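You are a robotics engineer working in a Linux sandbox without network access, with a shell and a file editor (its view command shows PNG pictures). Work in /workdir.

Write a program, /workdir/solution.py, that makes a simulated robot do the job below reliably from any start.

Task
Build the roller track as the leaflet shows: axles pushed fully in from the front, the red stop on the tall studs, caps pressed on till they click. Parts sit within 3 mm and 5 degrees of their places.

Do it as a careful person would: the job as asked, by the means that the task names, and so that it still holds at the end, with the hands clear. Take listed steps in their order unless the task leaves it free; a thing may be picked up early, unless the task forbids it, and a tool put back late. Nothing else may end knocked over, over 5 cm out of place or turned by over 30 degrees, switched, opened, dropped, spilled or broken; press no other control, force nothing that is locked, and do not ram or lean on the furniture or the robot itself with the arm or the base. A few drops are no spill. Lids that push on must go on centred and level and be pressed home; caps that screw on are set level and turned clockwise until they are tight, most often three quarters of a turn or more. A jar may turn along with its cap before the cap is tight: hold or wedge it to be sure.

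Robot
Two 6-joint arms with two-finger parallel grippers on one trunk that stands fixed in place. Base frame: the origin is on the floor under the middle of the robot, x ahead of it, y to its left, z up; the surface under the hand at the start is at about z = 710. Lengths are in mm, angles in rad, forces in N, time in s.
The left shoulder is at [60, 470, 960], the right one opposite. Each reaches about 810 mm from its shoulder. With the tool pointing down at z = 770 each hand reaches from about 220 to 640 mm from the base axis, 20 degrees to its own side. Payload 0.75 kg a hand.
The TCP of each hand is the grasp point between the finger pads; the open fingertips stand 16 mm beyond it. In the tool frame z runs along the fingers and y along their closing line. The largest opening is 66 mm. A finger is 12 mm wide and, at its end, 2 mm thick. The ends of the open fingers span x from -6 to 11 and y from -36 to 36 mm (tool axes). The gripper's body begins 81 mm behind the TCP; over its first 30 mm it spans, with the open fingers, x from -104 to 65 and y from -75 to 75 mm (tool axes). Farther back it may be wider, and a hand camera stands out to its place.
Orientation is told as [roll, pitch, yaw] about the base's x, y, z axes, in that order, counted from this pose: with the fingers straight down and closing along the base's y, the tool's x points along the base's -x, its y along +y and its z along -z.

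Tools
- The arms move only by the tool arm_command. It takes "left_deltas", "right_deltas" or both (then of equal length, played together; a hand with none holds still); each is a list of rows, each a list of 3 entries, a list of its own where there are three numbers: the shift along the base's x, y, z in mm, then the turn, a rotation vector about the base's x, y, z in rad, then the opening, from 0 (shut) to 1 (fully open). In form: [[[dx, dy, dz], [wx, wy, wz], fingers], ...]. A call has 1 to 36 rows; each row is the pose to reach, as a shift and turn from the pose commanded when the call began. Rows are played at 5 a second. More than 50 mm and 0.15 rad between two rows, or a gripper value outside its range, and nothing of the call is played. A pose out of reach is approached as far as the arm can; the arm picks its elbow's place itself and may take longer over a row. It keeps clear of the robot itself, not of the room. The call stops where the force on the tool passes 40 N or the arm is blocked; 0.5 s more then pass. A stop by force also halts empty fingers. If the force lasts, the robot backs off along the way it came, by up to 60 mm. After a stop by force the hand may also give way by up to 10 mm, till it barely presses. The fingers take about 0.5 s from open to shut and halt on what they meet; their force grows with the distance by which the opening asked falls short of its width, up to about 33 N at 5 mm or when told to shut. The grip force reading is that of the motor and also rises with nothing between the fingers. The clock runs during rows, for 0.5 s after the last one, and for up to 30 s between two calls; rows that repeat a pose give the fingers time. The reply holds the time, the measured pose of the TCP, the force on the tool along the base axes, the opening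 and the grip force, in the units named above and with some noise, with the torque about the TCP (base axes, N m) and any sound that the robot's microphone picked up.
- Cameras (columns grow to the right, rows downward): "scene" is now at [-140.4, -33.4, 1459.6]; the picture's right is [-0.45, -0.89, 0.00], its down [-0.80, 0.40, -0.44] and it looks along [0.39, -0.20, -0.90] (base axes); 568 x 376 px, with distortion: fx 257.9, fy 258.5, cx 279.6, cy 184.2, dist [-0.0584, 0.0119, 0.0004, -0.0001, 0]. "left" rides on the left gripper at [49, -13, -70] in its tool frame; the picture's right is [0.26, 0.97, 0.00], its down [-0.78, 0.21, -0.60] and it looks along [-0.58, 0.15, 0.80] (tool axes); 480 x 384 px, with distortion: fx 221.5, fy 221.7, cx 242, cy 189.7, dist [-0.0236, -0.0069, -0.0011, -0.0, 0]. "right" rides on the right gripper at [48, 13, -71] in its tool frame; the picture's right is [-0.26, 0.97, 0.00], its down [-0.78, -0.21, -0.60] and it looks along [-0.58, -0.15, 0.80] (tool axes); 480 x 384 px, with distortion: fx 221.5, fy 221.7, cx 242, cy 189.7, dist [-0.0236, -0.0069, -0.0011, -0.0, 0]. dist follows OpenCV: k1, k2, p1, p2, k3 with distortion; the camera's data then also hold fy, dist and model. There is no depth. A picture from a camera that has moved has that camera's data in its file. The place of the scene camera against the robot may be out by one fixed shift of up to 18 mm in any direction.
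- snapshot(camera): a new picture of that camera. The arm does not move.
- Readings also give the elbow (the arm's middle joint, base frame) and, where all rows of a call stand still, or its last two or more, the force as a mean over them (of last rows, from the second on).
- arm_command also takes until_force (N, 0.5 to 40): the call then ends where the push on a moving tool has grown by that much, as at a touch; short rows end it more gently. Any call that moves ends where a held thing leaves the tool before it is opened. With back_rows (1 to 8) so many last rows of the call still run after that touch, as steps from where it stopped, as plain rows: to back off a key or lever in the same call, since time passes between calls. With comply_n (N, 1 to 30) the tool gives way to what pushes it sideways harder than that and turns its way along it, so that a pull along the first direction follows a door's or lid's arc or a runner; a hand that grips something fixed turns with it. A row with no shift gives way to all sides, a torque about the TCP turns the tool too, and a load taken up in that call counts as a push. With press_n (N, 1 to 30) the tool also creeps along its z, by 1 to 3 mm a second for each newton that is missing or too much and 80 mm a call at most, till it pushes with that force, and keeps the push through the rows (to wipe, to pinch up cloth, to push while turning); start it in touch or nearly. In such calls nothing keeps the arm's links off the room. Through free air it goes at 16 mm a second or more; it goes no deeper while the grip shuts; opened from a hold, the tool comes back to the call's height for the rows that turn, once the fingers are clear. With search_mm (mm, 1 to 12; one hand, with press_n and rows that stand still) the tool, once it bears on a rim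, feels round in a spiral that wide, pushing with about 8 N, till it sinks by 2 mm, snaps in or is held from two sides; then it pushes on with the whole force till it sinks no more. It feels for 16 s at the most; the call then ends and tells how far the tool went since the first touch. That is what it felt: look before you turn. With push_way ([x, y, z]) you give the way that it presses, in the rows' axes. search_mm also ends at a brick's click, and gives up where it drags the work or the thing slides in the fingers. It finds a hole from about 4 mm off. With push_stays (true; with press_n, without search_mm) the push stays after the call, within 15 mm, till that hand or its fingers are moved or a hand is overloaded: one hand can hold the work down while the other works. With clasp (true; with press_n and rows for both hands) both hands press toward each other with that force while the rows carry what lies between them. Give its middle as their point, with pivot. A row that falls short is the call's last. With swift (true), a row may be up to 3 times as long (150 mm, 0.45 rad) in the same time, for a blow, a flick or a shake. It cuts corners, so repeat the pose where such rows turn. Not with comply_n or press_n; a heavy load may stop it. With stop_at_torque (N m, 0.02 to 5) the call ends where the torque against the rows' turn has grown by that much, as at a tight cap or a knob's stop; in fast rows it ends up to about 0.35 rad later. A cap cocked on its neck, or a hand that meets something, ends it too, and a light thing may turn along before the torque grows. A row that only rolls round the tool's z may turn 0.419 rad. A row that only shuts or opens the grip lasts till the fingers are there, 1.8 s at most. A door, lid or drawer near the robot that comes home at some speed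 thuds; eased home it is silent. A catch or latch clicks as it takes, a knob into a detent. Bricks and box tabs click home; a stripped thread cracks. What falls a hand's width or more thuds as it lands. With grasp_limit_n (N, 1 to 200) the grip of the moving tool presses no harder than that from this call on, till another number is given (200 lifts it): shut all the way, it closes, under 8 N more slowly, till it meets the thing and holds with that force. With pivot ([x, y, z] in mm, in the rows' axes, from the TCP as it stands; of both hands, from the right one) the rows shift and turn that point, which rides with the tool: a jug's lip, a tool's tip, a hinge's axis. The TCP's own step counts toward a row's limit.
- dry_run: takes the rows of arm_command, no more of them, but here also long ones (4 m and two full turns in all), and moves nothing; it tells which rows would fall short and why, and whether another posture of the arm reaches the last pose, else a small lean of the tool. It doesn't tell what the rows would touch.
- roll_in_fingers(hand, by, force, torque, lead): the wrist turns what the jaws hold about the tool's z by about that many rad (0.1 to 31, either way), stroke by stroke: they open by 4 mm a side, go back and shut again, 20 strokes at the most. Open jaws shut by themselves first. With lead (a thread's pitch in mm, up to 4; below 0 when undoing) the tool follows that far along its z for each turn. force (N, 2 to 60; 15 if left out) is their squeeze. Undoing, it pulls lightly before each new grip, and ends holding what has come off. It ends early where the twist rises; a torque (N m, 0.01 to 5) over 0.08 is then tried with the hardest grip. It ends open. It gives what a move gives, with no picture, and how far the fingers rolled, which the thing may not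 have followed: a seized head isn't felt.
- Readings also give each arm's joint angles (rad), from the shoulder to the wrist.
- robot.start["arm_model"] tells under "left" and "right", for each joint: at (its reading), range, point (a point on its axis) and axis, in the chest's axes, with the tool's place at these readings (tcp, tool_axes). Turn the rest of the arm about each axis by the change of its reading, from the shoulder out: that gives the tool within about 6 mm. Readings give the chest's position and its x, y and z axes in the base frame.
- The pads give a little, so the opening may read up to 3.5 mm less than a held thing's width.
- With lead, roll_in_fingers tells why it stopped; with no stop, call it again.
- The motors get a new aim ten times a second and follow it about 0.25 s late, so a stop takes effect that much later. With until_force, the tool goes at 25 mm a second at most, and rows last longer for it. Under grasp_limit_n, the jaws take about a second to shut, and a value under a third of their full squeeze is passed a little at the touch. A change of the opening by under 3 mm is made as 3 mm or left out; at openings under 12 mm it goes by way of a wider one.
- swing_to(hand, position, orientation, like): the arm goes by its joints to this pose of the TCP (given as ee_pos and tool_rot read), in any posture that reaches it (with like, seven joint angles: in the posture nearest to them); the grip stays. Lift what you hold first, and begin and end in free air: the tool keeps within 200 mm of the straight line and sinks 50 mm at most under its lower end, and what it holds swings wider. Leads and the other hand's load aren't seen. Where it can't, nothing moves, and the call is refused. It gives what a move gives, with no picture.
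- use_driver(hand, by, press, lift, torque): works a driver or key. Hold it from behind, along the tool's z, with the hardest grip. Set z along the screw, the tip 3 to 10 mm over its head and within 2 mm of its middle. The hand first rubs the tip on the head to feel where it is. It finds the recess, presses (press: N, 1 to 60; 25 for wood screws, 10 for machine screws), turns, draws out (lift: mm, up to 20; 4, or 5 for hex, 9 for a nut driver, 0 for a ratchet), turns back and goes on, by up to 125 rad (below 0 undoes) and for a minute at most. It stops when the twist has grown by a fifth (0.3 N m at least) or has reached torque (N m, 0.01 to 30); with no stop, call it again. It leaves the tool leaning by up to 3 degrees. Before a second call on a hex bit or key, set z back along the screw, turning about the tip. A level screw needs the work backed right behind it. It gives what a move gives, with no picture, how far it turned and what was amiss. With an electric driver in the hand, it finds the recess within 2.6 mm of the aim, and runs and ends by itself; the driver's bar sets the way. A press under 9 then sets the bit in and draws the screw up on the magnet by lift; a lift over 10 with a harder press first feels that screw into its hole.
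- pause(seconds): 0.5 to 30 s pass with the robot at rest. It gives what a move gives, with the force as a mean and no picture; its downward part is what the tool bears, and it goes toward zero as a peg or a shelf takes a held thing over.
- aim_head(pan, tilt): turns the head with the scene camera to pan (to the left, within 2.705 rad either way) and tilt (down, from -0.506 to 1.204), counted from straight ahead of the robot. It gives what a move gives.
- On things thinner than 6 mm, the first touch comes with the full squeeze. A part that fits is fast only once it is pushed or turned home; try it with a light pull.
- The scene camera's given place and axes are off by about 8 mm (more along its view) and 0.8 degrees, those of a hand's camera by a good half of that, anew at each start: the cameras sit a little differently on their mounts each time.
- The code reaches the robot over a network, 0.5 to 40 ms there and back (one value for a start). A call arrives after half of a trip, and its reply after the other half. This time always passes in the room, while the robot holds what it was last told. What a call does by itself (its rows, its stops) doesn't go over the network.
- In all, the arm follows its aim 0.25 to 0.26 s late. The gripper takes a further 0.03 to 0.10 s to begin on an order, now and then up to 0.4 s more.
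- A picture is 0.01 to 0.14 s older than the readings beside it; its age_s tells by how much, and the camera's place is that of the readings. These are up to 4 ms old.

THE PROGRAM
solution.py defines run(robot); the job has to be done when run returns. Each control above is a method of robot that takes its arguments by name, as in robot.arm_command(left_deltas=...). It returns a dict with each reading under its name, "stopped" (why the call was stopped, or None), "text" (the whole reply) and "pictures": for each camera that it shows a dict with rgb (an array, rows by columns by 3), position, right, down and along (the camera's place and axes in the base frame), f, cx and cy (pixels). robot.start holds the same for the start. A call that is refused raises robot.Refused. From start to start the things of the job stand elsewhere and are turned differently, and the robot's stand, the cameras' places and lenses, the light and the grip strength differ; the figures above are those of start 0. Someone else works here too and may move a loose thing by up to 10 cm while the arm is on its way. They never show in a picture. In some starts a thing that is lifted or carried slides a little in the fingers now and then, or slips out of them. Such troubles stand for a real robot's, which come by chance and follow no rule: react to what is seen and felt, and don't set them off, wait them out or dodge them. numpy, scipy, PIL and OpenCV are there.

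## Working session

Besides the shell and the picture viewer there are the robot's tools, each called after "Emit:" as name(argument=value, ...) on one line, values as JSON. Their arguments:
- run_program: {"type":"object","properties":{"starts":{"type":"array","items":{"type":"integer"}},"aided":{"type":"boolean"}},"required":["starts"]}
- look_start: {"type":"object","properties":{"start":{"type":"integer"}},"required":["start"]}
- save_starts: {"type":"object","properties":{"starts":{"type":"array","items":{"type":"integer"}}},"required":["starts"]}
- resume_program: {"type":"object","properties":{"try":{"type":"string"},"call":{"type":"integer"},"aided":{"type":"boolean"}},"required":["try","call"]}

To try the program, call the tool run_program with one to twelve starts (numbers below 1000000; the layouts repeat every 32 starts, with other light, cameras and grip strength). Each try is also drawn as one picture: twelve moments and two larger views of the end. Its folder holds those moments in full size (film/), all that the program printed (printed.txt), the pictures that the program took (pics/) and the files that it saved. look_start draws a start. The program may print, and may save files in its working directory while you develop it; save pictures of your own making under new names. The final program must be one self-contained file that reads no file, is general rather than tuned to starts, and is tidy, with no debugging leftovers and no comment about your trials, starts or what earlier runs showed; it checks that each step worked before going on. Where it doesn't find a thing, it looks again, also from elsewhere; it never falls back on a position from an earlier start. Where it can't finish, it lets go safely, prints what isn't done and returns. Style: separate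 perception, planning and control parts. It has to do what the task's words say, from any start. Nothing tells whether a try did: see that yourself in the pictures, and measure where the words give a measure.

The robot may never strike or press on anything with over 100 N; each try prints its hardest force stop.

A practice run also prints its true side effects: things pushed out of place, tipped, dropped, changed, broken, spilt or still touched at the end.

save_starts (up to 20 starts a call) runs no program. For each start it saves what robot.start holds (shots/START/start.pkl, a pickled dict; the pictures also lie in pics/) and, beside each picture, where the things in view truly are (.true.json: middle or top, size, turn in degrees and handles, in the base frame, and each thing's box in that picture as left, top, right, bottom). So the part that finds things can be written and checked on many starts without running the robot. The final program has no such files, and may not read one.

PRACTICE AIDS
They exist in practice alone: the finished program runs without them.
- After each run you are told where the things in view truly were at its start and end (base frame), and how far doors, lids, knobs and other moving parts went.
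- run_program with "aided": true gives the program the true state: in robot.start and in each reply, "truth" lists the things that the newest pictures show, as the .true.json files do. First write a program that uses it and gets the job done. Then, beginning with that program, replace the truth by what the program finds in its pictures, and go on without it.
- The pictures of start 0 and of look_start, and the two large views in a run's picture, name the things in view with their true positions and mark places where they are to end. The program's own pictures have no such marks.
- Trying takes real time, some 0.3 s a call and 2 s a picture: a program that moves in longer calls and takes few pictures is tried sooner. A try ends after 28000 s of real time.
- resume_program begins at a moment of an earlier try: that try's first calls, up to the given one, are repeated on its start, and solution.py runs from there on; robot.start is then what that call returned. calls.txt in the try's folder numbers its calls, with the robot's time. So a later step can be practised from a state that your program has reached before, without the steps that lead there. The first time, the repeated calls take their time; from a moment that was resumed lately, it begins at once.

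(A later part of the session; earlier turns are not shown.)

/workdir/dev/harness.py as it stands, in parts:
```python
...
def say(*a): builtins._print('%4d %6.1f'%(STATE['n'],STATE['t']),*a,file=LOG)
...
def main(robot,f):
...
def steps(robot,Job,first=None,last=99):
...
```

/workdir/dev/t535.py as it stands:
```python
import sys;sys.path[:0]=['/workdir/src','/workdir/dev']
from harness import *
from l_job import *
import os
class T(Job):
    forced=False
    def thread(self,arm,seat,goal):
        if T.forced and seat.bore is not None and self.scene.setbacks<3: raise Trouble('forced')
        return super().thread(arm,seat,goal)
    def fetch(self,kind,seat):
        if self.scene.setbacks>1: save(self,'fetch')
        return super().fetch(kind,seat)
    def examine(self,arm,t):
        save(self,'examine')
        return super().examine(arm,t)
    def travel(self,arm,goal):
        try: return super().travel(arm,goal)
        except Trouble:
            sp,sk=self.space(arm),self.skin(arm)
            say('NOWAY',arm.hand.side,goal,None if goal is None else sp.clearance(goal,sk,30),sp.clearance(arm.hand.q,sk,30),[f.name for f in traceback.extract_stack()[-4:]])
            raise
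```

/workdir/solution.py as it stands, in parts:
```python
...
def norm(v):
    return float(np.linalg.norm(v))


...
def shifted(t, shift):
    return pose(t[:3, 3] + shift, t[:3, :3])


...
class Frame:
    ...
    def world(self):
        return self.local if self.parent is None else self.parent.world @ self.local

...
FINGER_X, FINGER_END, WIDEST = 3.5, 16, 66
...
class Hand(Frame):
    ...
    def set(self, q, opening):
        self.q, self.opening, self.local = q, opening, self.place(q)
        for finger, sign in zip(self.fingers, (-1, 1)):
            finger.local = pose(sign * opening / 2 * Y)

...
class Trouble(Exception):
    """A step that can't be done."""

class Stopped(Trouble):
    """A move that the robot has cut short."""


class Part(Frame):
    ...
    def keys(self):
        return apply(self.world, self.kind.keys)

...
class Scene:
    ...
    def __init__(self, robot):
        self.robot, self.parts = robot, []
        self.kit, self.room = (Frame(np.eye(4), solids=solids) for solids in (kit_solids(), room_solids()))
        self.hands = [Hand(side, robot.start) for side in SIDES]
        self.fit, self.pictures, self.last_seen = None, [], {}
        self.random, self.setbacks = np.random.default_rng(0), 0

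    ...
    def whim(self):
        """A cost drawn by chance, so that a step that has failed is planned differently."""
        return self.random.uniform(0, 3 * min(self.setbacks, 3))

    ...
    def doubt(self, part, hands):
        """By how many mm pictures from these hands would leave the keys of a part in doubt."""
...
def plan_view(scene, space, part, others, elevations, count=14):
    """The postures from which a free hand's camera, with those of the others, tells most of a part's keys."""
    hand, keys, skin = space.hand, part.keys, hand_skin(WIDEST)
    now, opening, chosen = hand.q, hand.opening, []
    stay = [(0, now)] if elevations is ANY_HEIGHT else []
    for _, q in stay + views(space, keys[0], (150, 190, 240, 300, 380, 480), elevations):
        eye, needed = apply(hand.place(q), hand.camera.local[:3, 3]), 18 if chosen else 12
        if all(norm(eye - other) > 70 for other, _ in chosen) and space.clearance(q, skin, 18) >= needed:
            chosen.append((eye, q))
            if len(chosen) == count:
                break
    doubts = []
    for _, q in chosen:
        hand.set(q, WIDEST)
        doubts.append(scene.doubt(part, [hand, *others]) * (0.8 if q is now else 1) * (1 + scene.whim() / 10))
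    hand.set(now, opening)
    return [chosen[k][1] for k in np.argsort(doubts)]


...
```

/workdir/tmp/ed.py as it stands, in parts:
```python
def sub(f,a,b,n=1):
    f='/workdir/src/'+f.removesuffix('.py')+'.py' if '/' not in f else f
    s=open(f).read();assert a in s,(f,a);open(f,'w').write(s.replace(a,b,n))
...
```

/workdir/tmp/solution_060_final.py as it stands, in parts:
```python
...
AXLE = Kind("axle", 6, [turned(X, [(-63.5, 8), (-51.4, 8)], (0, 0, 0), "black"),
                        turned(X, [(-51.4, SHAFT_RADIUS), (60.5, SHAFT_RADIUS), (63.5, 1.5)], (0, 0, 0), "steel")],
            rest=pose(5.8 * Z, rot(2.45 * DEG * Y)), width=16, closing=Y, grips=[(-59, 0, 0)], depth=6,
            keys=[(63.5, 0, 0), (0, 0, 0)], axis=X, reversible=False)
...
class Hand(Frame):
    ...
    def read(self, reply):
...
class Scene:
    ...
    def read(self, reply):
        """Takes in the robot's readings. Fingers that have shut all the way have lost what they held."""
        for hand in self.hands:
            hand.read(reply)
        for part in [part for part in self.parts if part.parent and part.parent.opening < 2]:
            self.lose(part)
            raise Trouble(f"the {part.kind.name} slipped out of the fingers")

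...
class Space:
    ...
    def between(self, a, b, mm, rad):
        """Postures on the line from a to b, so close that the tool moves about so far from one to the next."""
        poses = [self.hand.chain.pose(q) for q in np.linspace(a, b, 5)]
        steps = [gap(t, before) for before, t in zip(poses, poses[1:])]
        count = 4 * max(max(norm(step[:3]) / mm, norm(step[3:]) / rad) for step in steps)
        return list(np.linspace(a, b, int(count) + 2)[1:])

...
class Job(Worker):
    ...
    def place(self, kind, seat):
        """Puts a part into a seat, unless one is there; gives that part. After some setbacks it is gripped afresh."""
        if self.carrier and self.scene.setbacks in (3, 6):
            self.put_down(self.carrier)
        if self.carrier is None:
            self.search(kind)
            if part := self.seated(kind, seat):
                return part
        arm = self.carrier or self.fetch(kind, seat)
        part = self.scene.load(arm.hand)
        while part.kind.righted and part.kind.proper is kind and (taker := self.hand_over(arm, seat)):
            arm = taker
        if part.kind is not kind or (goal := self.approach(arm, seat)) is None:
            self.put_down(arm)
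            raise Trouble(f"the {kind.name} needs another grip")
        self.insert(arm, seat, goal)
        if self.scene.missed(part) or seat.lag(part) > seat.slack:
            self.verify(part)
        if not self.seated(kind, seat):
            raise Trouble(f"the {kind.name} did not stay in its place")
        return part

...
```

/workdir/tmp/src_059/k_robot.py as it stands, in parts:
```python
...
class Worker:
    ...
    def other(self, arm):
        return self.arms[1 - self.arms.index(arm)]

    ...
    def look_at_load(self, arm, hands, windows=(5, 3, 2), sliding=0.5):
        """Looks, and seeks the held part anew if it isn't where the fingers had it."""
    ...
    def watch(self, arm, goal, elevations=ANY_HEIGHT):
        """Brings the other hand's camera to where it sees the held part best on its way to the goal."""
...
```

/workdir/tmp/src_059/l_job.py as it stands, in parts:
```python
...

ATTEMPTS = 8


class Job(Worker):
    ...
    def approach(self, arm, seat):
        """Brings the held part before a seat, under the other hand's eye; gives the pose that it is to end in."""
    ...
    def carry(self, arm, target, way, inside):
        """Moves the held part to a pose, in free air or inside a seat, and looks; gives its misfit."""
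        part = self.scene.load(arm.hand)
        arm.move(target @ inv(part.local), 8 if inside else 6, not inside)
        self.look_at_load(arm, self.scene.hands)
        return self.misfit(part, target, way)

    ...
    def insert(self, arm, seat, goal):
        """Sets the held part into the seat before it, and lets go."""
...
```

View /workdir/tmp/v535.png

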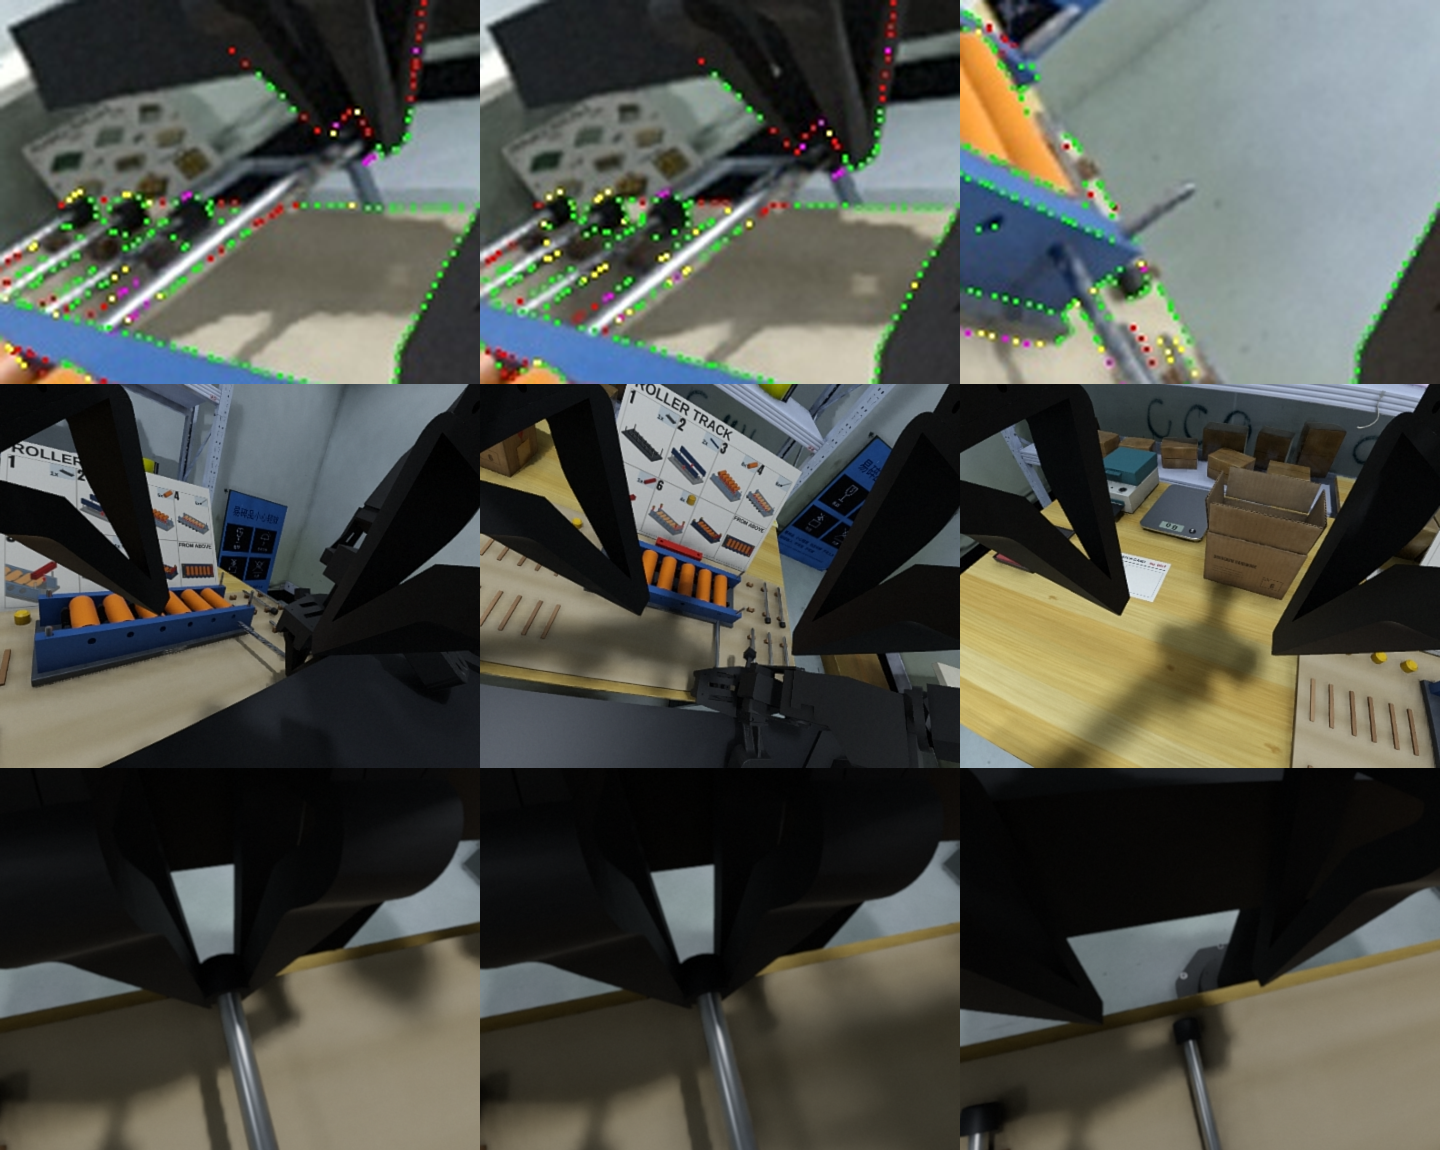

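```bash
cd /workdir && cp -r src tmp/src_062 && grep -n "def doubt" -A22 src/g_scene.py | tail -8; grep -n "def enter" -A22 src/l_job.py; grep -n "def thread" -A20 src/l_job.py; grep -n "def put_down" -A16 src/l_job.py; grep -n "def persist" -A14 src/l_job.py; grep -n "no clear way was found" -B6 src/*.py | tail -9; grep -ln "def plan_view" src/*; grep -ln "class Stopped" src/*; cat tmp/ed.py
```

```text
444-        for hand in hands:
445-            edges = Edges(Picture(hand.lens, hand.camera), self.bodies, self.traced)
446-            jacobian = edges.linearised(estimates)
447-            information += jacobian.T @ (jacobian * edges.weights()[:, None])
448-        keys = part.keys
449-        jacobian = slopes(keys.repeat(3, 0), np.tile(np.eye(3), (len(keys), 1)), [part], np.zeros(keys.size, int),
450-                          self.kit, estimates)
451-        return np.sqrt(np.trace(jacobian @ np.linalg.solve(information, jacobian.T)) / len(keys))
55:    def enter(self, arm, seat, goal, mouth, blocks):
56-        """Lines the held part up with a mouth and feels it in, more widely after each block; tells if it went in."""
57-        part, way, inside = self.scene.load(arm.hand), seat.way, mouth is not seat.mouths[0]
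58-        if not inside:
59-            goal = shifted(goal, np.cross(way, self.scene.random.normal(0, 0.4 * min(blocks, 3), 3)))
60-            if seat.bore is not None:
61-                goal = shifted(goal, (0, -2.3, 2.3)[blocks % 3] * arm.hand.local[:3, 1])
62-            for before in (7, 3, 3, 3, 3):
63-                lag, aside = self.carry(arm, shifted(goal, -(mouth.before + before) * way), way, False)
64-                if before < 4 and aside < 1.6 and abs(lag) < 2:
65-                    break
66-        else:
67-            self.advance(arm, seat, goal, mouth.before + 3)
68-        target = shifted(goal, -(mouth.before - 6.5) * way)
69-        arm.feel(target @ inv(part.local), way, mouth, 1.7 + 0.5 * min(blocks, 3))
70-        self.look_at_load(arm, self.scene.hands, sliding=1)
71-        return self.misfit(part, target, way)[0] < (4.5 if inside else 2.8)
72-
73-    def advance(self, arm, seat, goal, end):
74-        """Slides the held part, in growing steps, till so far before the goal or a stall; gives the way left."""
75-        part, way = self.scene.load(arm.hand), seat.way
76-        left = self.misfit(part, goal, way)[0] - end
77-        for step in (8, 16, 40, 40, 40):
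86:    def thread(self, arm, seat, goal):
87-        """Takes the held part through a seat's mouths to the goal; a bore's last one can be left to the fingertips."""
88-        part, ends = self.scene.load(arm.hand), [mouth.before + 3 for mouth in seat.mouths[1:]] + [0]
89-        for mouth, end in zip(seat.mouths, ends):
90-            for blocks in range(4):
91-                if self.enter(arm, seat, goal, mouth, blocks):
92-                    if self.advance(arm, seat, goal, end) < (5 if end else seat.glide):
93-                        break
94-                print("BLOCKED", part.kind.name, mouth.before, blocks, arm.force)  # dev
95-                self.scene.jolt(0.5)
96-                part.firm &= mouth is not seat.mouths[0]
97-                if blocks and seat.bore is not None and mouth is seat.mouths[-1]:
98-                    break
99-            else:
100-                raise Trouble(f"the {part.kind.name} would not go in")
101-        if not seat.mouths and self.advance(arm, seat, goal, 0) > seat.glide:
102-            raise Trouble(f"the {part.kind.name} would not go down")
103-
104-    def withdraw(self, arm, seat, goal):
105-        """Takes the held part back out of a seat; if it is stuck there, lets go of it."""
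106-        try:
124:    def put_down(self, arm, wanted=None):
125-        """Sets the held part down: on the wanted spot, else on the handiest one, else where it came from."""
126-        part, space = self.scene.load(arm.hand), Space(self.scene, arm.hand)
127-        grip = inv(part.local)
128-        handiest = sorted(spots(self.scene, part.kind), key=lambda spot: spot.best(space, part.kind, grip)[0])
129-        for spot in filter(None, [wanted, *handiest, part.origin is not None and Seat(part.origin)]):
130-            if (goal := self.approach(arm, spot)) is not None:
131-                self.insert(arm, spot, goal)
132-                return
133-        if self.scene.setbacks > 1:
134-            self.let_down(arm)
135-        raise Trouble(f"there is no place to put the {part.kind.name} down")
136-
137-    def fetch(self, kind, seat):
138-        """Gets a part into a hand that can take it to the seat. After setbacks, one that lies badly is shoved first."""
139-        if self.scene.setbacks > 1 and (plan := plan_shove(self.scene, self.scene.loose(kind))):
140-            self.shove(*plan)
318:    def persist(self, step, *arguments):
319-        """Does a step; after a trouble, takes it up again. Gives the reason if it fails."""
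320-        for self.scene.setbacks in range(ATTEMPTS):
321-            try:
322-                if self.scene.setbacks:
323-                    self.regroup()
324-                step(*arguments)
325-                return None
326-            except (Trouble, self.robot.Refused, np.linalg.LinAlgError) as trouble:
327-                print("TROUBLE", self.scene.setbacks, trouble)  # dev
328-                reason = str(trouble)
329-        return reason
330-
331-    def stages(self):
332-        """Each stage as (its name, the kind of part that it adds, its step, the arguments of each of its turns)."""
src/k_robot.py-46-    def travel(self, arm, goal):
src/k_robot.py-47-        """Goes to a posture, sending the other arm to its rest if that is in the way."""
src/k_robot.py-48-        if goal is not None and not self.try_travel(arm, goal):
src/k_robot.py-49-            self.try_travel(self.other(arm), self.rest_posture(self.other(arm)))
src/k_robot.py-50-            goal = goal if self.try_travel(arm, goal) else None
src/k_robot.py-51-        if goal is None:
src/k_robot.py:52:            raise Trouble("no clear way was found")
src/i_plan.py
src/g_scene.py
def sub(f,a,b,n=1):
    f='/workdir/src/'+f.removesuffix('.py')+'.py' if '/' not in f else f
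    s=open(f).read();assert a in s,(f,a);open(f,'w').write(s.replace(a,b,n))
def between(f,a,b,new):
    f='/workdir/src/'+f.removesuffix('.py')+'.py' if '/' not in f else f
    s=open(f).read();i=s.index(a);j=s.index(b,i) if b else len(s);open(f,'w').write(s[:i]+new+s[j:])grep: src/__pycache__: Is a directory
grep: src/__pycache__: Is a directory
```

```bash
cd /workdir && PYTHONPATH=$PYTHONPATH:tmp:dev python3 - <<'E'
from ed import *
sub('g_scene','''class Stopped(Trouble):''','''class Hemmed(Trouble):
    """A move for which there is no clear way."""


class Stopped(Trouble):''')
sub('g_scene','self.random, self.setbacks = np.random.default_rng(0), 0','self.random, self.setbacks, self.spent_eyes = np.random.default_rng(0), 0, []')
sub('k_robot','raise Trouble("no clear way was found")','raise Hemmed("no clear way was found")')
sub('i_plan','''    """The postures from which a free hand's camera, with those of the others, tells most of a part's keys."""''',
'''    """The postures from which a free hand's camera, with those of the others, tells most of a part's keys.

    Viewpoints that have led to a block come later.
    """''')
sub('i_plan','''    for _, q in chosen:
        hand.set(q, WIDEST)
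        doubts.append(scene.doubt(part, [hand, *others]) * (0.8 if q is now else 1) * (1 + scene.whim() / 10))''',
'''    for eye, q in chosen:
        hand.set(q, WIDEST)
        dislike = 1 + scene.whim() / 10 + 2 * sum(norm(eye - spent) < 110 for spent in scene.spent_eyes)
        doubts.append(scene.doubt(part, [hand, *others]) * (0.8 if q is now else 1) * dislike)''')
sub('l_job','''ATTEMPTS = 8
''','''ATTEMPTS = 8
BORE_AIMS = ((0, 0), (-2.3, 0.8), (2.3, 0.8), (0, 2.5))  # aside and above a bore's middle, after so many blocks
''')
sub('l_job','''    def enter(self, arm, seat, goal, mouth, blocks):''','''    def change_view(self, arm, seat, goal):
        """Draws the held part back from a seat, and has it watched from elsewhere."""
        self.scene.spent_eyes.append(self.other(arm).hand.camera.world[:3, 3])
        self.carry(arm, shifted(goal, -seat.stroke * seat.way), seat.way, False)
        self.watch(arm, goal)
        self.look_at_load(arm, self.scene.hands, (8, 5, 3, 2), 1.5)

    def enter(self, arm, seat, goal, mouth, blocks):''')
sub('l_job','''            if seat.bore is not None:
                goal = shifted(goal, (0, -2.3, 2.3)[blocks % 3] * arm.hand.local[:3, 1])
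''','''            if seat.bore is not None:
                if blocks == 2:
                    self.change_view(arm, seat, goal)
                goal = shifted(goal, np.c_[arm.hand.local[:3, 1], Z] @ BORE_AIMS[blocks])
''')
sub('l_job','''            if (goal := self.approach(arm, spot)) is not None:
                self.insert(arm, spot, goal)
                return
''','''            with suppress(Hemmed):
                if (goal := self.approach(arm, spot)) is not None:
                    self.insert(arm, spot, goal)
                    return
''')
sub('l_job','''        for self.scene.setbacks in range(ATTEMPTS):''','''        self.scene.spent_eyes = []
        for self.scene.setbacks in range(ATTEMPTS):''')
E
grep -n "self.travel\|self.verify\|self.view" src/l_job.py src/k_robot.py | cut -c1-110; cp dev/stub_535.py solution.py; cat runs/065_start535/ck/index.txt | tail -3 | cut -c1-40; python3 build.py tmp/solution_066.py
```

```text
src/l_job.py:42:            self.travel(arm, arm.hand.posture(before @ grip))
src/l_job.py:196:            self.verify(part)
src/l_job.py:210:        self.travel(arm, hand.posture(start))
src/l_job.py:274:            self.verify(part)
src/l_job.py:294:            self.verify(part)
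src/l_job.py:302:            self.view((-55, y, AXLE_HEIGHT), (170, 210, 260))
src/l_job.py:316:            self.travel(arm, self.rest_posture(arm))
src/k_robot.py:111:            self.travel(arm, self.rest_posture(arm))
src/k_robot.py:134:            if scene.missing(kind) and self.view(place, (distance, distance + 50, distance 
src/k_robot.py:138:                        pictures += scene.album() if self.view(guess.world[:3, 3], (200, 25
src/k_robot.py:144:        if self.view(part.world[:3, 3], (170, 210, 260, 320)) and part in self.scene.parts 
src/k_robot.py:199:        self.travel(arm, arm.hand.posture(tool @ pose(-55 * Z)))
src/k_robot.py:223:        self.travel(giver, giver.hand.posture(plan.air @ grip))
src/k_robot.py:266:            self.travel(arm, q)
319 389.400000 9 [0.372,0.705,0.0,1.115,
358 425.000000 10 [0.372,0.707,0.0,1.114
753 946.600000 11 [0.756,0.335,0.0,2.295
2627 lines; long: []
```

Emit:
resume_program(try="runs/065_start535", call=358, aided=true)

```text
start 535: the program ran to its end; ended at 537 s after 77 calls; force stops 0; side effects: none; picture: runs/066_start535/film.png
truly, at the start (base frame, mm): blue side rail middle [258.0, -155.0, 743.0], turned -90.0 degrees; blue side rail middle [306.0, -155.0, 743.0], turned -90.0 degrees; orange roller middle [289.0, 161.0, 737.0], turned -90.0 degrees; headed axle middle [304.0, -370.0, 734.0], turned -90.0 degrees; orange roller middle [289.0, 103.0, 737.0], turned -90.0 degrees; headed axle middle [304.0, -420.0, 734.0], turned -90.0 degrees; orange roller middle [289.0, 45.0, 737.0], turned -90.0 degrees; headed axle middle [304.0, -470.0, 734.0], turned -90.0 degrees; orange roller middle [401.0, 161.0, 737.0], turned -90.0 degrees; headed axle middle [456.0, -370.0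, 734.0], turned -90.0 degrees; orange roller middle [401.0, 103.0, 737.0], turned -90.0 degrees; headed axle middle [456.0, -420.0, 734.0], turned -90.0 degrees; orange roller middle [401.0, 45.0, 737.0], turned -90.0 degrees; headed axle middle [456.0, -470.0, 734.0], turned -90.0 degrees; red end stop middle [521.0, -155.0, 733.0], turned -90.0 degrees; yellow stud cap middle [499.0, 165.0, 730.0], turned -90.0 degrees
truly, at the end (base frame, mm): blue side rail middle [371.0, -155.0, 755.0], turned -90.0 degrees; blue side rail middle [467.0, -155.0, 755.0], turned -90.0 degrees; orange roller middle [419.0, -51.0, 763.0], turned -90.0 degrees; headed axle middle [304.0, -370.0, 734.0], turned -90.0 degrees; orange roller middle [418.0, -219.0, 762.0], turned -90.0 degrees; headed axle middle [304.0, -420.0, 734.0], turned -90.0 degrees; orange roller middle [420.0, -260.0, 763.0], turned -90.0 degrees; headed axle middle [304.0, -470.0, 734.0], turned -90.0 degrees; orange roller middle [419.0, -91.0, 763.0], turned -90.0 degrees; headed axle middle [414.0, -260.0, 764.0], turned -90.0 degrees; orange roller middle [418.0, -133.0, 762.0], turned -90.0 degrees; headed axle middle [456.0, -420.0, 734.0], turned -90.0 degrees; orange roller middle [419.0, -177.0, 763.0], turned -90.0 degrees; headed axle middle [456.0, -470.0, 734.0], turned -90.0 degrees; red end stop middle [521.0, -155.0, 733.0], turned -90.0 degrees; yellow stud cap middle [499.0, 165.0, 730.0], turned -90.0 degrees
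```

```bash
cd /workdir; cp tmp/solution_060_final.py solution.py; grep -E "TRUTH|BLOCKED|TROUBLE|NOWAY|examined|keys|Trace|final" runs/066_start535/log.txt | cut -c1-150 | head -50
```

```text
 370  437.4 TRUTH true-est [ 0.7 -0.1 -0.4] yaw -91.0 tilt 90 z [25.8 45.8] est yaw -0.5 pitch 3.2 z 36.2
 376  457.4 TRUTH true-est [ 0.2 -0.1  0.1] yaw -89.0 tilt 88 z [27.9 53.9] est yaw -0.8 pitch -1.8 z 40.9
 376  457.4 examined 36/0.69 [148.9 150.1 117.5] [124.1   1.1  11.2]
 379  460.9 TRUTH true-est [0.2 0.7 1.5] yaw -89.0 tilt 88 z [27.9 53.9] est yaw -0.8 pitch -2.4 z 39.4
 379  460.9 examined 58/0.98 [ 66.2 157.4 248. ] [124.1   1.1  12.1]
 383  467.9 TRUTH true-est [0.2 0.2 1.4] yaw -90.0 tilt 90 z [33. 51.] est yaw -0.1 pitch 0.2 z 40.6
 386  469.1 TRUTH true-est [1.  0.1 1.4] yaw -90.0 tilt 90 z [32.9 51.9] est yaw -0.1 pitch 0.2 z 41.6
 386  469.1 keys [-1.5 -0.1 -0.4 -1.5 -0.  -0.6]
 389  470.2 TRUTH true-est [ 0.2 -0.3  0.7] yaw -90.0 tilt 90 z [32.9 51.9] est yaw -0.1 pitch 0.2 z 42.2
 389  470.2 keys [-1.8  0.3  0.3 -1.8  0.4  0. ]
 392  478.3 TRUTH true-est [ 2.4 -0.3  0.8] yaw -90.0 tilt 90 z [32.9 52.9] est yaw -0.4 pitch -0.3 z 42.1
 392  478.3 keys [-0.5 -0.  -0.5 -0.5  0.4 -0.1]
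 392  478.3 keys [-98.   -0.   -0.5 -98.    0.4  -0.1]
 395  479.3 TRUTH true-est [3.  0.  0.5] yaw -90.0 tilt 90 z [32.9 52.9] est yaw -0.2 pitch 0.0 z 42.3
 395  479.3 keys [1.5 0.9 0.1 1.5 1.  0.1]
 395  479.3 keys [-90.5   0.9   0.1 -90.5   1.    0.1]
 398  487.4 TRUTH true-est [ 3.3 -0.7  1.2] yaw -90.0 tilt 90 z [32.9 51.9] est yaw -0.0 pitch -0.4 z 40.6
 398  487.4 keys [-1.3  0.7 -2.  -1.3  0.8 -1.6]
 398  487.4 keys [-83.8   0.7  -2.  -83.8   0.8  -1.6]
 401  488.7 TRUTH true-est [2.  0.2 1.1] yaw -89.0 tilt 89 z [32.9 52.9] est yaw -0.0 pitch 0.0 z 41.8
 401  488.7 keys [ 1.3 -0.2 -0.4  1.3 -0.2 -0.4]
 404  490.1 TRUTH true-est [2.5 0.1 0.9] yaw -89.0 tilt 89 z [31.9 51.9] est yaw 0.1 pitch 0.0 z 41.1
 404  490.1 keys [-0.5  0.1 -1.1 -0.5 -0.  -1.1]
 407  492.2 TRUTH true-est [ 2.9 -0.5  1.2] yaw -89.0 tilt 89 z [31. 52.] est yaw -0.1 pitch -0.8 z 39.8
 407  492.2 keys [ 0.6  0.5 -3.3  0.6  0.6 -2.4]
 410  493.4 TRUTH true-est [2.9 0.5 0.8] yaw -89.0 tilt 89 z [31.9 51.9] est yaw 0.2 pitch -0.0 z 41.1
 410  493.4 keys [ 1.7  0.2 -1.1  1.7 -0.  -1.1]
 410  493.4 keys [-9.3  0.2 -1.1 -9.3 -0.  -1.1]
 413  501.5 TRUTH true-est [2.6 0.9 0.7] yaw -89.0 tilt 89 z [32. 52.] est yaw 0.1 pitch 0.1 z 41.2
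 413  501.5 keys [ 0.5  0.4 -0.8  0.5  0.3 -1. ]
 413  501.5 keys [-1.   0.4 -0.8 -1.   0.3 -1. ]
 418  506.8 keys [ 2.5  0.1 -0.4  2.5  0.1 -0.5]
```

```bash
cd /workdir && cat > dev/t535b.py <<'E'
from t535 import *
class U(T):
    def enter(self,arm,seat,goal,mouth,blocks):
        if seat.bore is not None and mouth is seat.mouths[0] and blocks<2 and self.scene.setbacks==0: goal=shifted(goal,-7*Z+3*Y)
        return super().enter(arm,seat,goal,mouth,blocks)
    def change_view(self,arm,seat,goal):
        super().change_view(arm,seat,goal)
        say('VIEW',self.scene.spent_eyes[-1],self.other(arm).hand.camera.world[:3,3])
import harness
_load=harness.load
def load(path,robot):
    w=_load(path,robot);w.__class__=U;w.scene.spent_eyes=[];return w
harness.load=load
E
cat > solution.py <<'E'
import sys;sys.path[:0]=['/workdir/src','/workdir/dev']
from t535b import *
def run(robot): main(robot, lambda r: steps(r, U, last=10))
E
```

```text
(no output)
```

Emit:
resume_program(try="runs/065_start535", call=358, aided=true)

```text
start 535: the program ran to its end; ended at 804 s after 281 calls; force stops 0; side effects: none; picture: runs/067_start535/film.png
truly, at the start (base frame, mm): blue side rail middle [258.0, -155.0, 743.0], turned -90.0 degrees; blue side rail middle [306.0, -155.0, 743.0], turned -90.0 degrees; orange roller middle [289.0, 161.0, 737.0], turned -90.0 degrees; headed axle middle [304.0, -370.0, 734.0], turned -90.0 degrees; orange roller middle [289.0, 103.0, 737.0], turned -90.0 degrees; headed axle middle [304.0, -420.0, 734.0], turned -90.0 degrees; orange roller middle [289.0, 45.0, 737.0], turned -90.0 degrees; headed axle middle [304.0, -470.0, 734.0], turned -90.0 degrees; orange roller middle [401.0, 161.0, 737.0],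 turned -90.0 degrees; headed axle middle [456.0, -370.0, 734.0], turned -90.0 degrees; orange roller middle [401.0, 103.0, 737.0], turned -90.0 degrees; headed axle middle [456.0, -420.0, 734.0], turned -90.0 degrees; orange roller middle [401.0, 45.0, 737.0], turned -90.0 degrees; headed axle middle [456.0, -470.0, 734.0], turned -90.0 degrees; red end stop middle [521.0, -155.0, 733.0], turned -90.0 degrees; yellow stud cap middle [499.0, 165.0, 730.0], turned -90.0 degrees
truly, at the end (base frame, mm): blue side rail middle [372.0, -156.0, 755.0], turned -90.0 degrees; blue side rail middle [468.0, -155.0, 755.0], turned -90.0 degrees; orange roller middle [420.0, -51.0, 763.0], turned -90.0 degrees; headed axle middle [305.0, -370.0, 734.0], turned -90.0 degrees; orange roller middle [419.0, -219.0, 762.0], turned -90.0 degrees; headed axle middle [305.0, -420.0, 734.0], turned -90.0 degrees; orange roller middle [421.0, -260.0, 763.0], turned -90.0 degrees; headed axle middle [305.0, -470.0, 734.0], turned -90.0 degrees; orange roller middle [419.0, -91.0, 763.0], turned -90.0 degrees; headed axle middle [415.0, -260.0, 764.0], turned -90.0 degrees; orange roller middle [419.0, -133.0, 762.0], turned -90.0 degrees; headed axle middle [457.0, -420.0, 734.0], turned -90.0 degrees; orange roller middle [420.0, -177.0, 762.0], turned -90.0 degrees; headed axle middle [457.0, -470.0, 734.0], turned -90.0 degrees; red end stop middle [522.0, -155.0, 733.0], turned -90.0 degrees; yellow stud cap middle [499.0, 165.0, 730.0], turned -90.0 degrees
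```

```bash
cd /workdir; cp tmp/solution_060_final.py solution.py; grep -E "TRUTH|BLOCKED|TROUBLE|NOWAY|VIEW|Trace|final" runs/067_start535/log.txt | cut -c1-120 | head -40
```

```text
 370  437.1 TRUTH true-est [ 1.  -0.1  0.2] yaw -91.0 tilt 90 z [24.8 43.8] est yaw -0.9 pitch 2.4 z 34.7
 376  457.4 TRUTH true-est [0.4 0.3 0.5] yaw -89.0 tilt 88 z [27.9 53.9] est yaw -0.7 pitch -1.6 z 40.4
 379  461.1 TRUTH true-est [ 0.2 -0.6  0.7] yaw -89.0 tilt 88 z [27.9 53.9] est yaw -0.7 pitch -1.7 z 40.3
 383  468.7 TRUTH true-est [ 0.5 -0.   1.7] yaw -89.0 tilt 89 z [31. 51.] est yaw 0.1 pitch 0.0 z 39.3
 386  470.2 TRUTH true-est [ 1.4 -0.2  1. ] yaw -89.0 tilt 89 z [25. 46.] est yaw -0.0 pitch -0.1 z 34.0
 389  471.3 TRUTH true-est [ 1.4 -0.7  1.1] yaw -89.0 tilt 89 z [26. 46.] est yaw 0.1 pitch 0.3 z 34.9
 392  479.4 TRUTH true-est [ 0.6 -0.4  0. ] yaw -89.0 tilt 88 z [20.8 44.8] est yaw 0.0 pitch -0.7 z 32.8
 392  479.4 BLOCKED axle 104 0 [11.7  1.  -2.5]
 395  480.7 TRUTH true-est [ 0.1  0.4 -1.3] yaw -90.0 tilt 88 z [24.7 47.7] est yaw -0.2 pitch 0.8 z 37.0
 398  481.8 TRUTH true-est [ 0.1 -0.8 -2. ] yaw -89.0 tilt 87 z [21.7 46.7] est yaw -0.1 pitch -0.1 z 35.7
 401  489.8 TRUTH true-est [ 0.8  0.2 -0.5] yaw -88.0 tilt 86 z [17.7 44.7] est yaw 0.1 pitch -1.3 z 32.2
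 401  489.8 BLOCKED axle 104 1 [11.2  2.9 -2. ]
 404  491.3 TRUTH true-est [1.  1.2 0.1] yaw -89.0 tilt 87 z [27.7 51.7] est yaw 0.1 pitch -0.2 z 39.6
 407  495.7 TRUTH true-est [0.7 0.7 0.7] yaw -89.0 tilt 87 z [27.9 51.9] est yaw 0.1 pitch -1.2 z 39.2
 407  495.7 VIEW [ 39.2 154.1 143.3] [-69.6 118.  117.5]
 410  497.1 TRUTH true-est [ 1.3  1.1 -0.5] yaw -90.0 tilt 88 z [33. 54.] est yaw -0.5 pitch 1.0 z 43.5
 413  498.2 TRUTH true-est [ 1.3  0.6 -0.6] yaw -89.0 tilt 87 z [31. 54.] est yaw 0.0 pitch 0.5 z 43.6
 416  499.3 TRUTH true-est [ 0.7  1.3 -2.3] yaw -89.0 tilt 87 z [29. 54.] est yaw -0.2 pitch 1.0 z 43.3
 419  500.3 TRUTH true-est [ 0.9  1.5 -1.4] yaw -89.0 tilt 86 z [28.1 54.1] est yaw -0.2 pitch 0.4 z 42.5
 422  508.5 TRUTH true-est [ 1.5  1.6 -6.5] yaw -87.0 tilt 83 z [20.1 54.1] est yaw 0.0 pitch 2.9 z 43.6
 422  508.5 BLOCKED axle 104 2 [10.4  1.4 -1.6]
 425  509.9 TRUTH true-est [ 2.   1.6 -5.1] yaw -87.0 tilt 80 z [21.1 60.1] est yaw -0.2 pitch -0.1 z 46.2
 428  511.1 TRUTH true-est [ 1.1  1.3 -5.5] yaw -87.0 tilt 80 z [22.1 61.1] est yaw 0.1 pitch -0.6 z 46.7
 431  519.2 TRUTH true-est [ 1.8  1.8 -8.8] yaw -87.0 tilt 77 z [13.1 59.1] est yaw 0.1 pitch 1.1 z 44.9
 431  519.2 BLOCKED axle 104 3 [ 9.4  1.8 -3.6]
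 433  519.2 TRUTH true-est [ 1.9  1.9 -8.7] yaw -87.0 tilt 77 z [13.2 59.2] est yaw -0.1 pitch 1.2 z 44.9
 436  520.9 TRUTH true-est [ 1.7  1.7 -7. ] yaw -86.0 tilt 76 z [ 6.2 55.2] est yaw 0.3 pitch -2.0 z 37.2
 439  522.0 TRUTH true-est [ 1.8  1.  -3.6] yaw -87.0 tilt 77 z [11.2 56.2] est yaw 0.2 pitch -2.8 z 37.8
 439  522.0 TROUBLE 0 the axle would not go in
 444  537.2 TRUTH true-est [ 0.9  1.  -0.2] yaw -87.0 tilt 80 z [16.2 58.2] est yaw -1.1 pitch -6.1 z 37.4
 447  545.8 TRUTH true-est [ 0.5  0.4 -0.6] yaw -87.0 tilt 80 z [15.1 58.1] est yaw -1.3 pitch -6.9 z 36.7
 451  552.5 TRUTH true-est [ 1.2 -0.9  0.4] yaw -89.0 tilt 87 z [28.1 53.1] est yaw -0.3 pitch 0.3 z 40.7
 454  553.9 TRUTH true-est [1.5 0.4 0.3] yaw -89.0 tilt 87 z [28.1 54.1] est yaw 0.0 pitch -0.2 z 40.8
 457  555.0 TRUTH true-est [ 1.5 -0.5  0.1] yaw -89.0 tilt 87 z [29.1 54.1] est yaw -0.1 pitch 0.1 z 42.0
 460  563.1 TRUTH true-est [ 1.5 -0.5  0.7] yaw -89.0 tilt 87 z [26.1 52.1] est yaw -0.1 pitch -0.9 z 38.5
 460  563.1 BLOCKED axle 104 0 [14.7  2.9 -1.2]
 463  564.4 TRUTH true-est [ 1.2 -0.5 -0.4] yaw -89.0 tilt 87 z [30.2 54.2] est yaw 0.0 pitch 0.5 z 42.5
 466  565.5 TRUTH true-est [ 1.6 -1.  -0.6] yaw -89.0 tilt 87 z [30.2 55.2] est yaw 0.3 pitch 0.1 z 43.8
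 469  566.7 TRUTH true-est [ 0.9 -0.2 -0.2] yaw -89.0 tilt 87 z [28.2 54.2] est yaw 0.1 pitch -0.3 z 41.4
 472  567.8 TRUTH true-est [ 0.9 -0.7 -0.4] yaw -89.0 tilt 87 z [31.2 56.2] est yaw -0.1 pitch 0.3 z 44.6
```

```bash
cd /workdir && grep -E "BLOCKED|TROUBLE|NOWAY|Trace|checkpoint" runs/067_start535/log.txt | cut -c1-70 | tail -n +7; grep -E "TRUTH" runs/067_start535/log.txt | awk '$1>472' | awk 'NR%3==0' | cut -c1-110 | head -14
cp tmp/src_062/i_plan.py src/i_plan.py
PYTHONPATH=$PYTHONPATH:tmp:dev python3 - <<'E'
from ed import *
sub('g_scene','self.random, self.setbacks, self.spent_eyes = np.random.default_rng(0), 0, []','self.random, self.setbacks = np.random.default_rng(0), 0')
between('l_job','    def change_view(','    def enter(','')
sub('l_job','''                if blocks == 2:
                    self.change_view(arm, seat, goal)
''','')
sub('l_job','''        self.scene.spent_eyes = []
''','')
between('l_job','BORE_AIMS = ','\n','''# How far aside and above a bore's middle to aim after each block; a blocked axle tips down in the fingers.
BORE_AIMS = ((0, 0), (-2.3, 1.5), (2.3, 2.5), (0, 4))''')
sub('l_job','if self.carrier and self.scene.setbacks in (3, 6):','if self.carrier and self.scene.setbacks in ((2, 4, 6) if kind is AXLE else (3, 6)):')
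E
python3 build.py && diff tmp/solution_060_final.py solution.py; python3 -c "import ast;ast.parse(open('solution.py').read())"
```

```text
 439  522.0 == checkpoint examine cpu 17
 460  563.1 BLOCKED axle 104 0 [14.7  2.9 -1.2]
 478  577.0 BLOCKED axle 104 1 [13.7  2.5 -1.9]
 493  595.4 BLOCKED axle 104 2 [15.   3.1 -2.7]
 526  630.7 BLOCKED axle 8 0 [11.6  3.  -0.9]
 532  640.0 BLOCKED axle 8 1 [10.2  2.9 -1.7]
 565  694.5 TROUBLE 1 the axle would not go all the way in
 566  701.1 == checkpoint examine cpu 38
 608  761.8 BLOCKED axle 8 0 [12.6  4.1 -2.5]
 636  789.3 == checkpoint axle; resume call 636 cpu 50
 481  578.5 TRUTH true-est [ 1.1 -1.  -0.7] yaw -90.0 tilt 87 z [29.3 53.3] est yaw -0.3 pitch 0.0 z 42.0
 490  587.3 TRUTH true-est [ 1.5 -0.6 -0.1] yaw -89.0 tilt 88 z [29.2 52.2] est yaw 0.2 pitch 0.2 z 41.3
 499  597.9 TRUTH true-est [0.1 0.6 0.9] yaw -89.0 tilt 88 z [34.2 56.2] est yaw 0.1 pitch 0.0 z 44.3
 508  615.2 TRUTH true-est [ 0.3  0.3 -0.1] yaw -90.0 tilt 89 z [32.2 54.2] est yaw 0.0 pitch 1.3 z 43.3
 517  620.2 TRUTH true-est [0.8 1.1 1.3] yaw -89.0 tilt 87 z [29.5 53.5] est yaw -0.1 pitch -1.0 z 40.2
 526  630.7 TRUTH true-est [1.  2.  1.9] yaw -89.0 tilt 88 z [30.4 53.4] est yaw -0.0 pitch -0.3 z 40.6
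 565  694.5 TRUTH true-est [-0.   0.9 -1.3] yaw -90.0 tilt 90 z [32.9 51.9] est yaw -0.7 pitch 2.3 z 43.2
 578  728.3 TRUTH true-est [-0.3  0.2 -0.5] yaw -90.0 tilt 89 z [30.7 50.7] est yaw -0.1 pitch 0.4 z 41.2
 587  738.7 TRUTH true-est [0.1 0.4 0.2] yaw -90.0 tilt 89 z [32.7 52.7] est yaw 0.1 pitch -0.0 z 42.5
 596  748.9 TRUTH true-est [-0.2 -0.3 -0. ] yaw -90.0 tilt 89 z [32.7 51.7] est yaw 0.1 pitch -0.2 z 41.7
 605  753.6 TRUTH true-est [ 1.4 -0.9  0.6] yaw -91.0 tilt 88 z [29.8 52.8] est yaw 0.0 pitch -0.5 z 41.2
 614  771.1 TRUTH true-est [ 0.5 -0.5 -0.2] yaw -90.0 tilt 89 z [31. 52.] est yaw 0.1 pitch -0.2 z 42.2
2614 lines; long: []
848a849,852
> class Hemmed(Trouble):
>     """A move for which there is no clear way."""
> 
> 
2018c2022
<             raise Trouble("no clear way was found")
---
>             raise Hemmed("no clear way was found")
2263a2268,2269
> # How far aside and above a bore's middle to aim after each block; a blocked axle tips down in the fingers.
> BORE_AIMS = ((0, 0), (-2.3, 1.5), (2.3, 2.5), (0, 4))
2319c2325
<                 goal = shifted(goal, (0, -2.3, 2.3)[blocks % 3] * arm.hand.local[:3, 1])
---
>                 goal = shifted(goal, np.c_[arm.hand.local[:3, 1], Z] @ BORE_AIMS[blocks])
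2387,2389c2393,2396
<             if (goal := self.approach(arm, spot)) is not None:
<                 self.insert(arm, spot, goal)
<                 return
---
>             with suppress(Hemmed):
>                 if (goal := self.approach(arm, spot)) is not None:
>                     self.insert(arm, spot, goal)
>                     return
2425c2432
<         if self.carrier and self.scene.setbacks in (3, 6):
---
>         if self.carrier and self.scene.setbacks in ((2, 4, 6) if kind is AXLE else (3, 6)):
```

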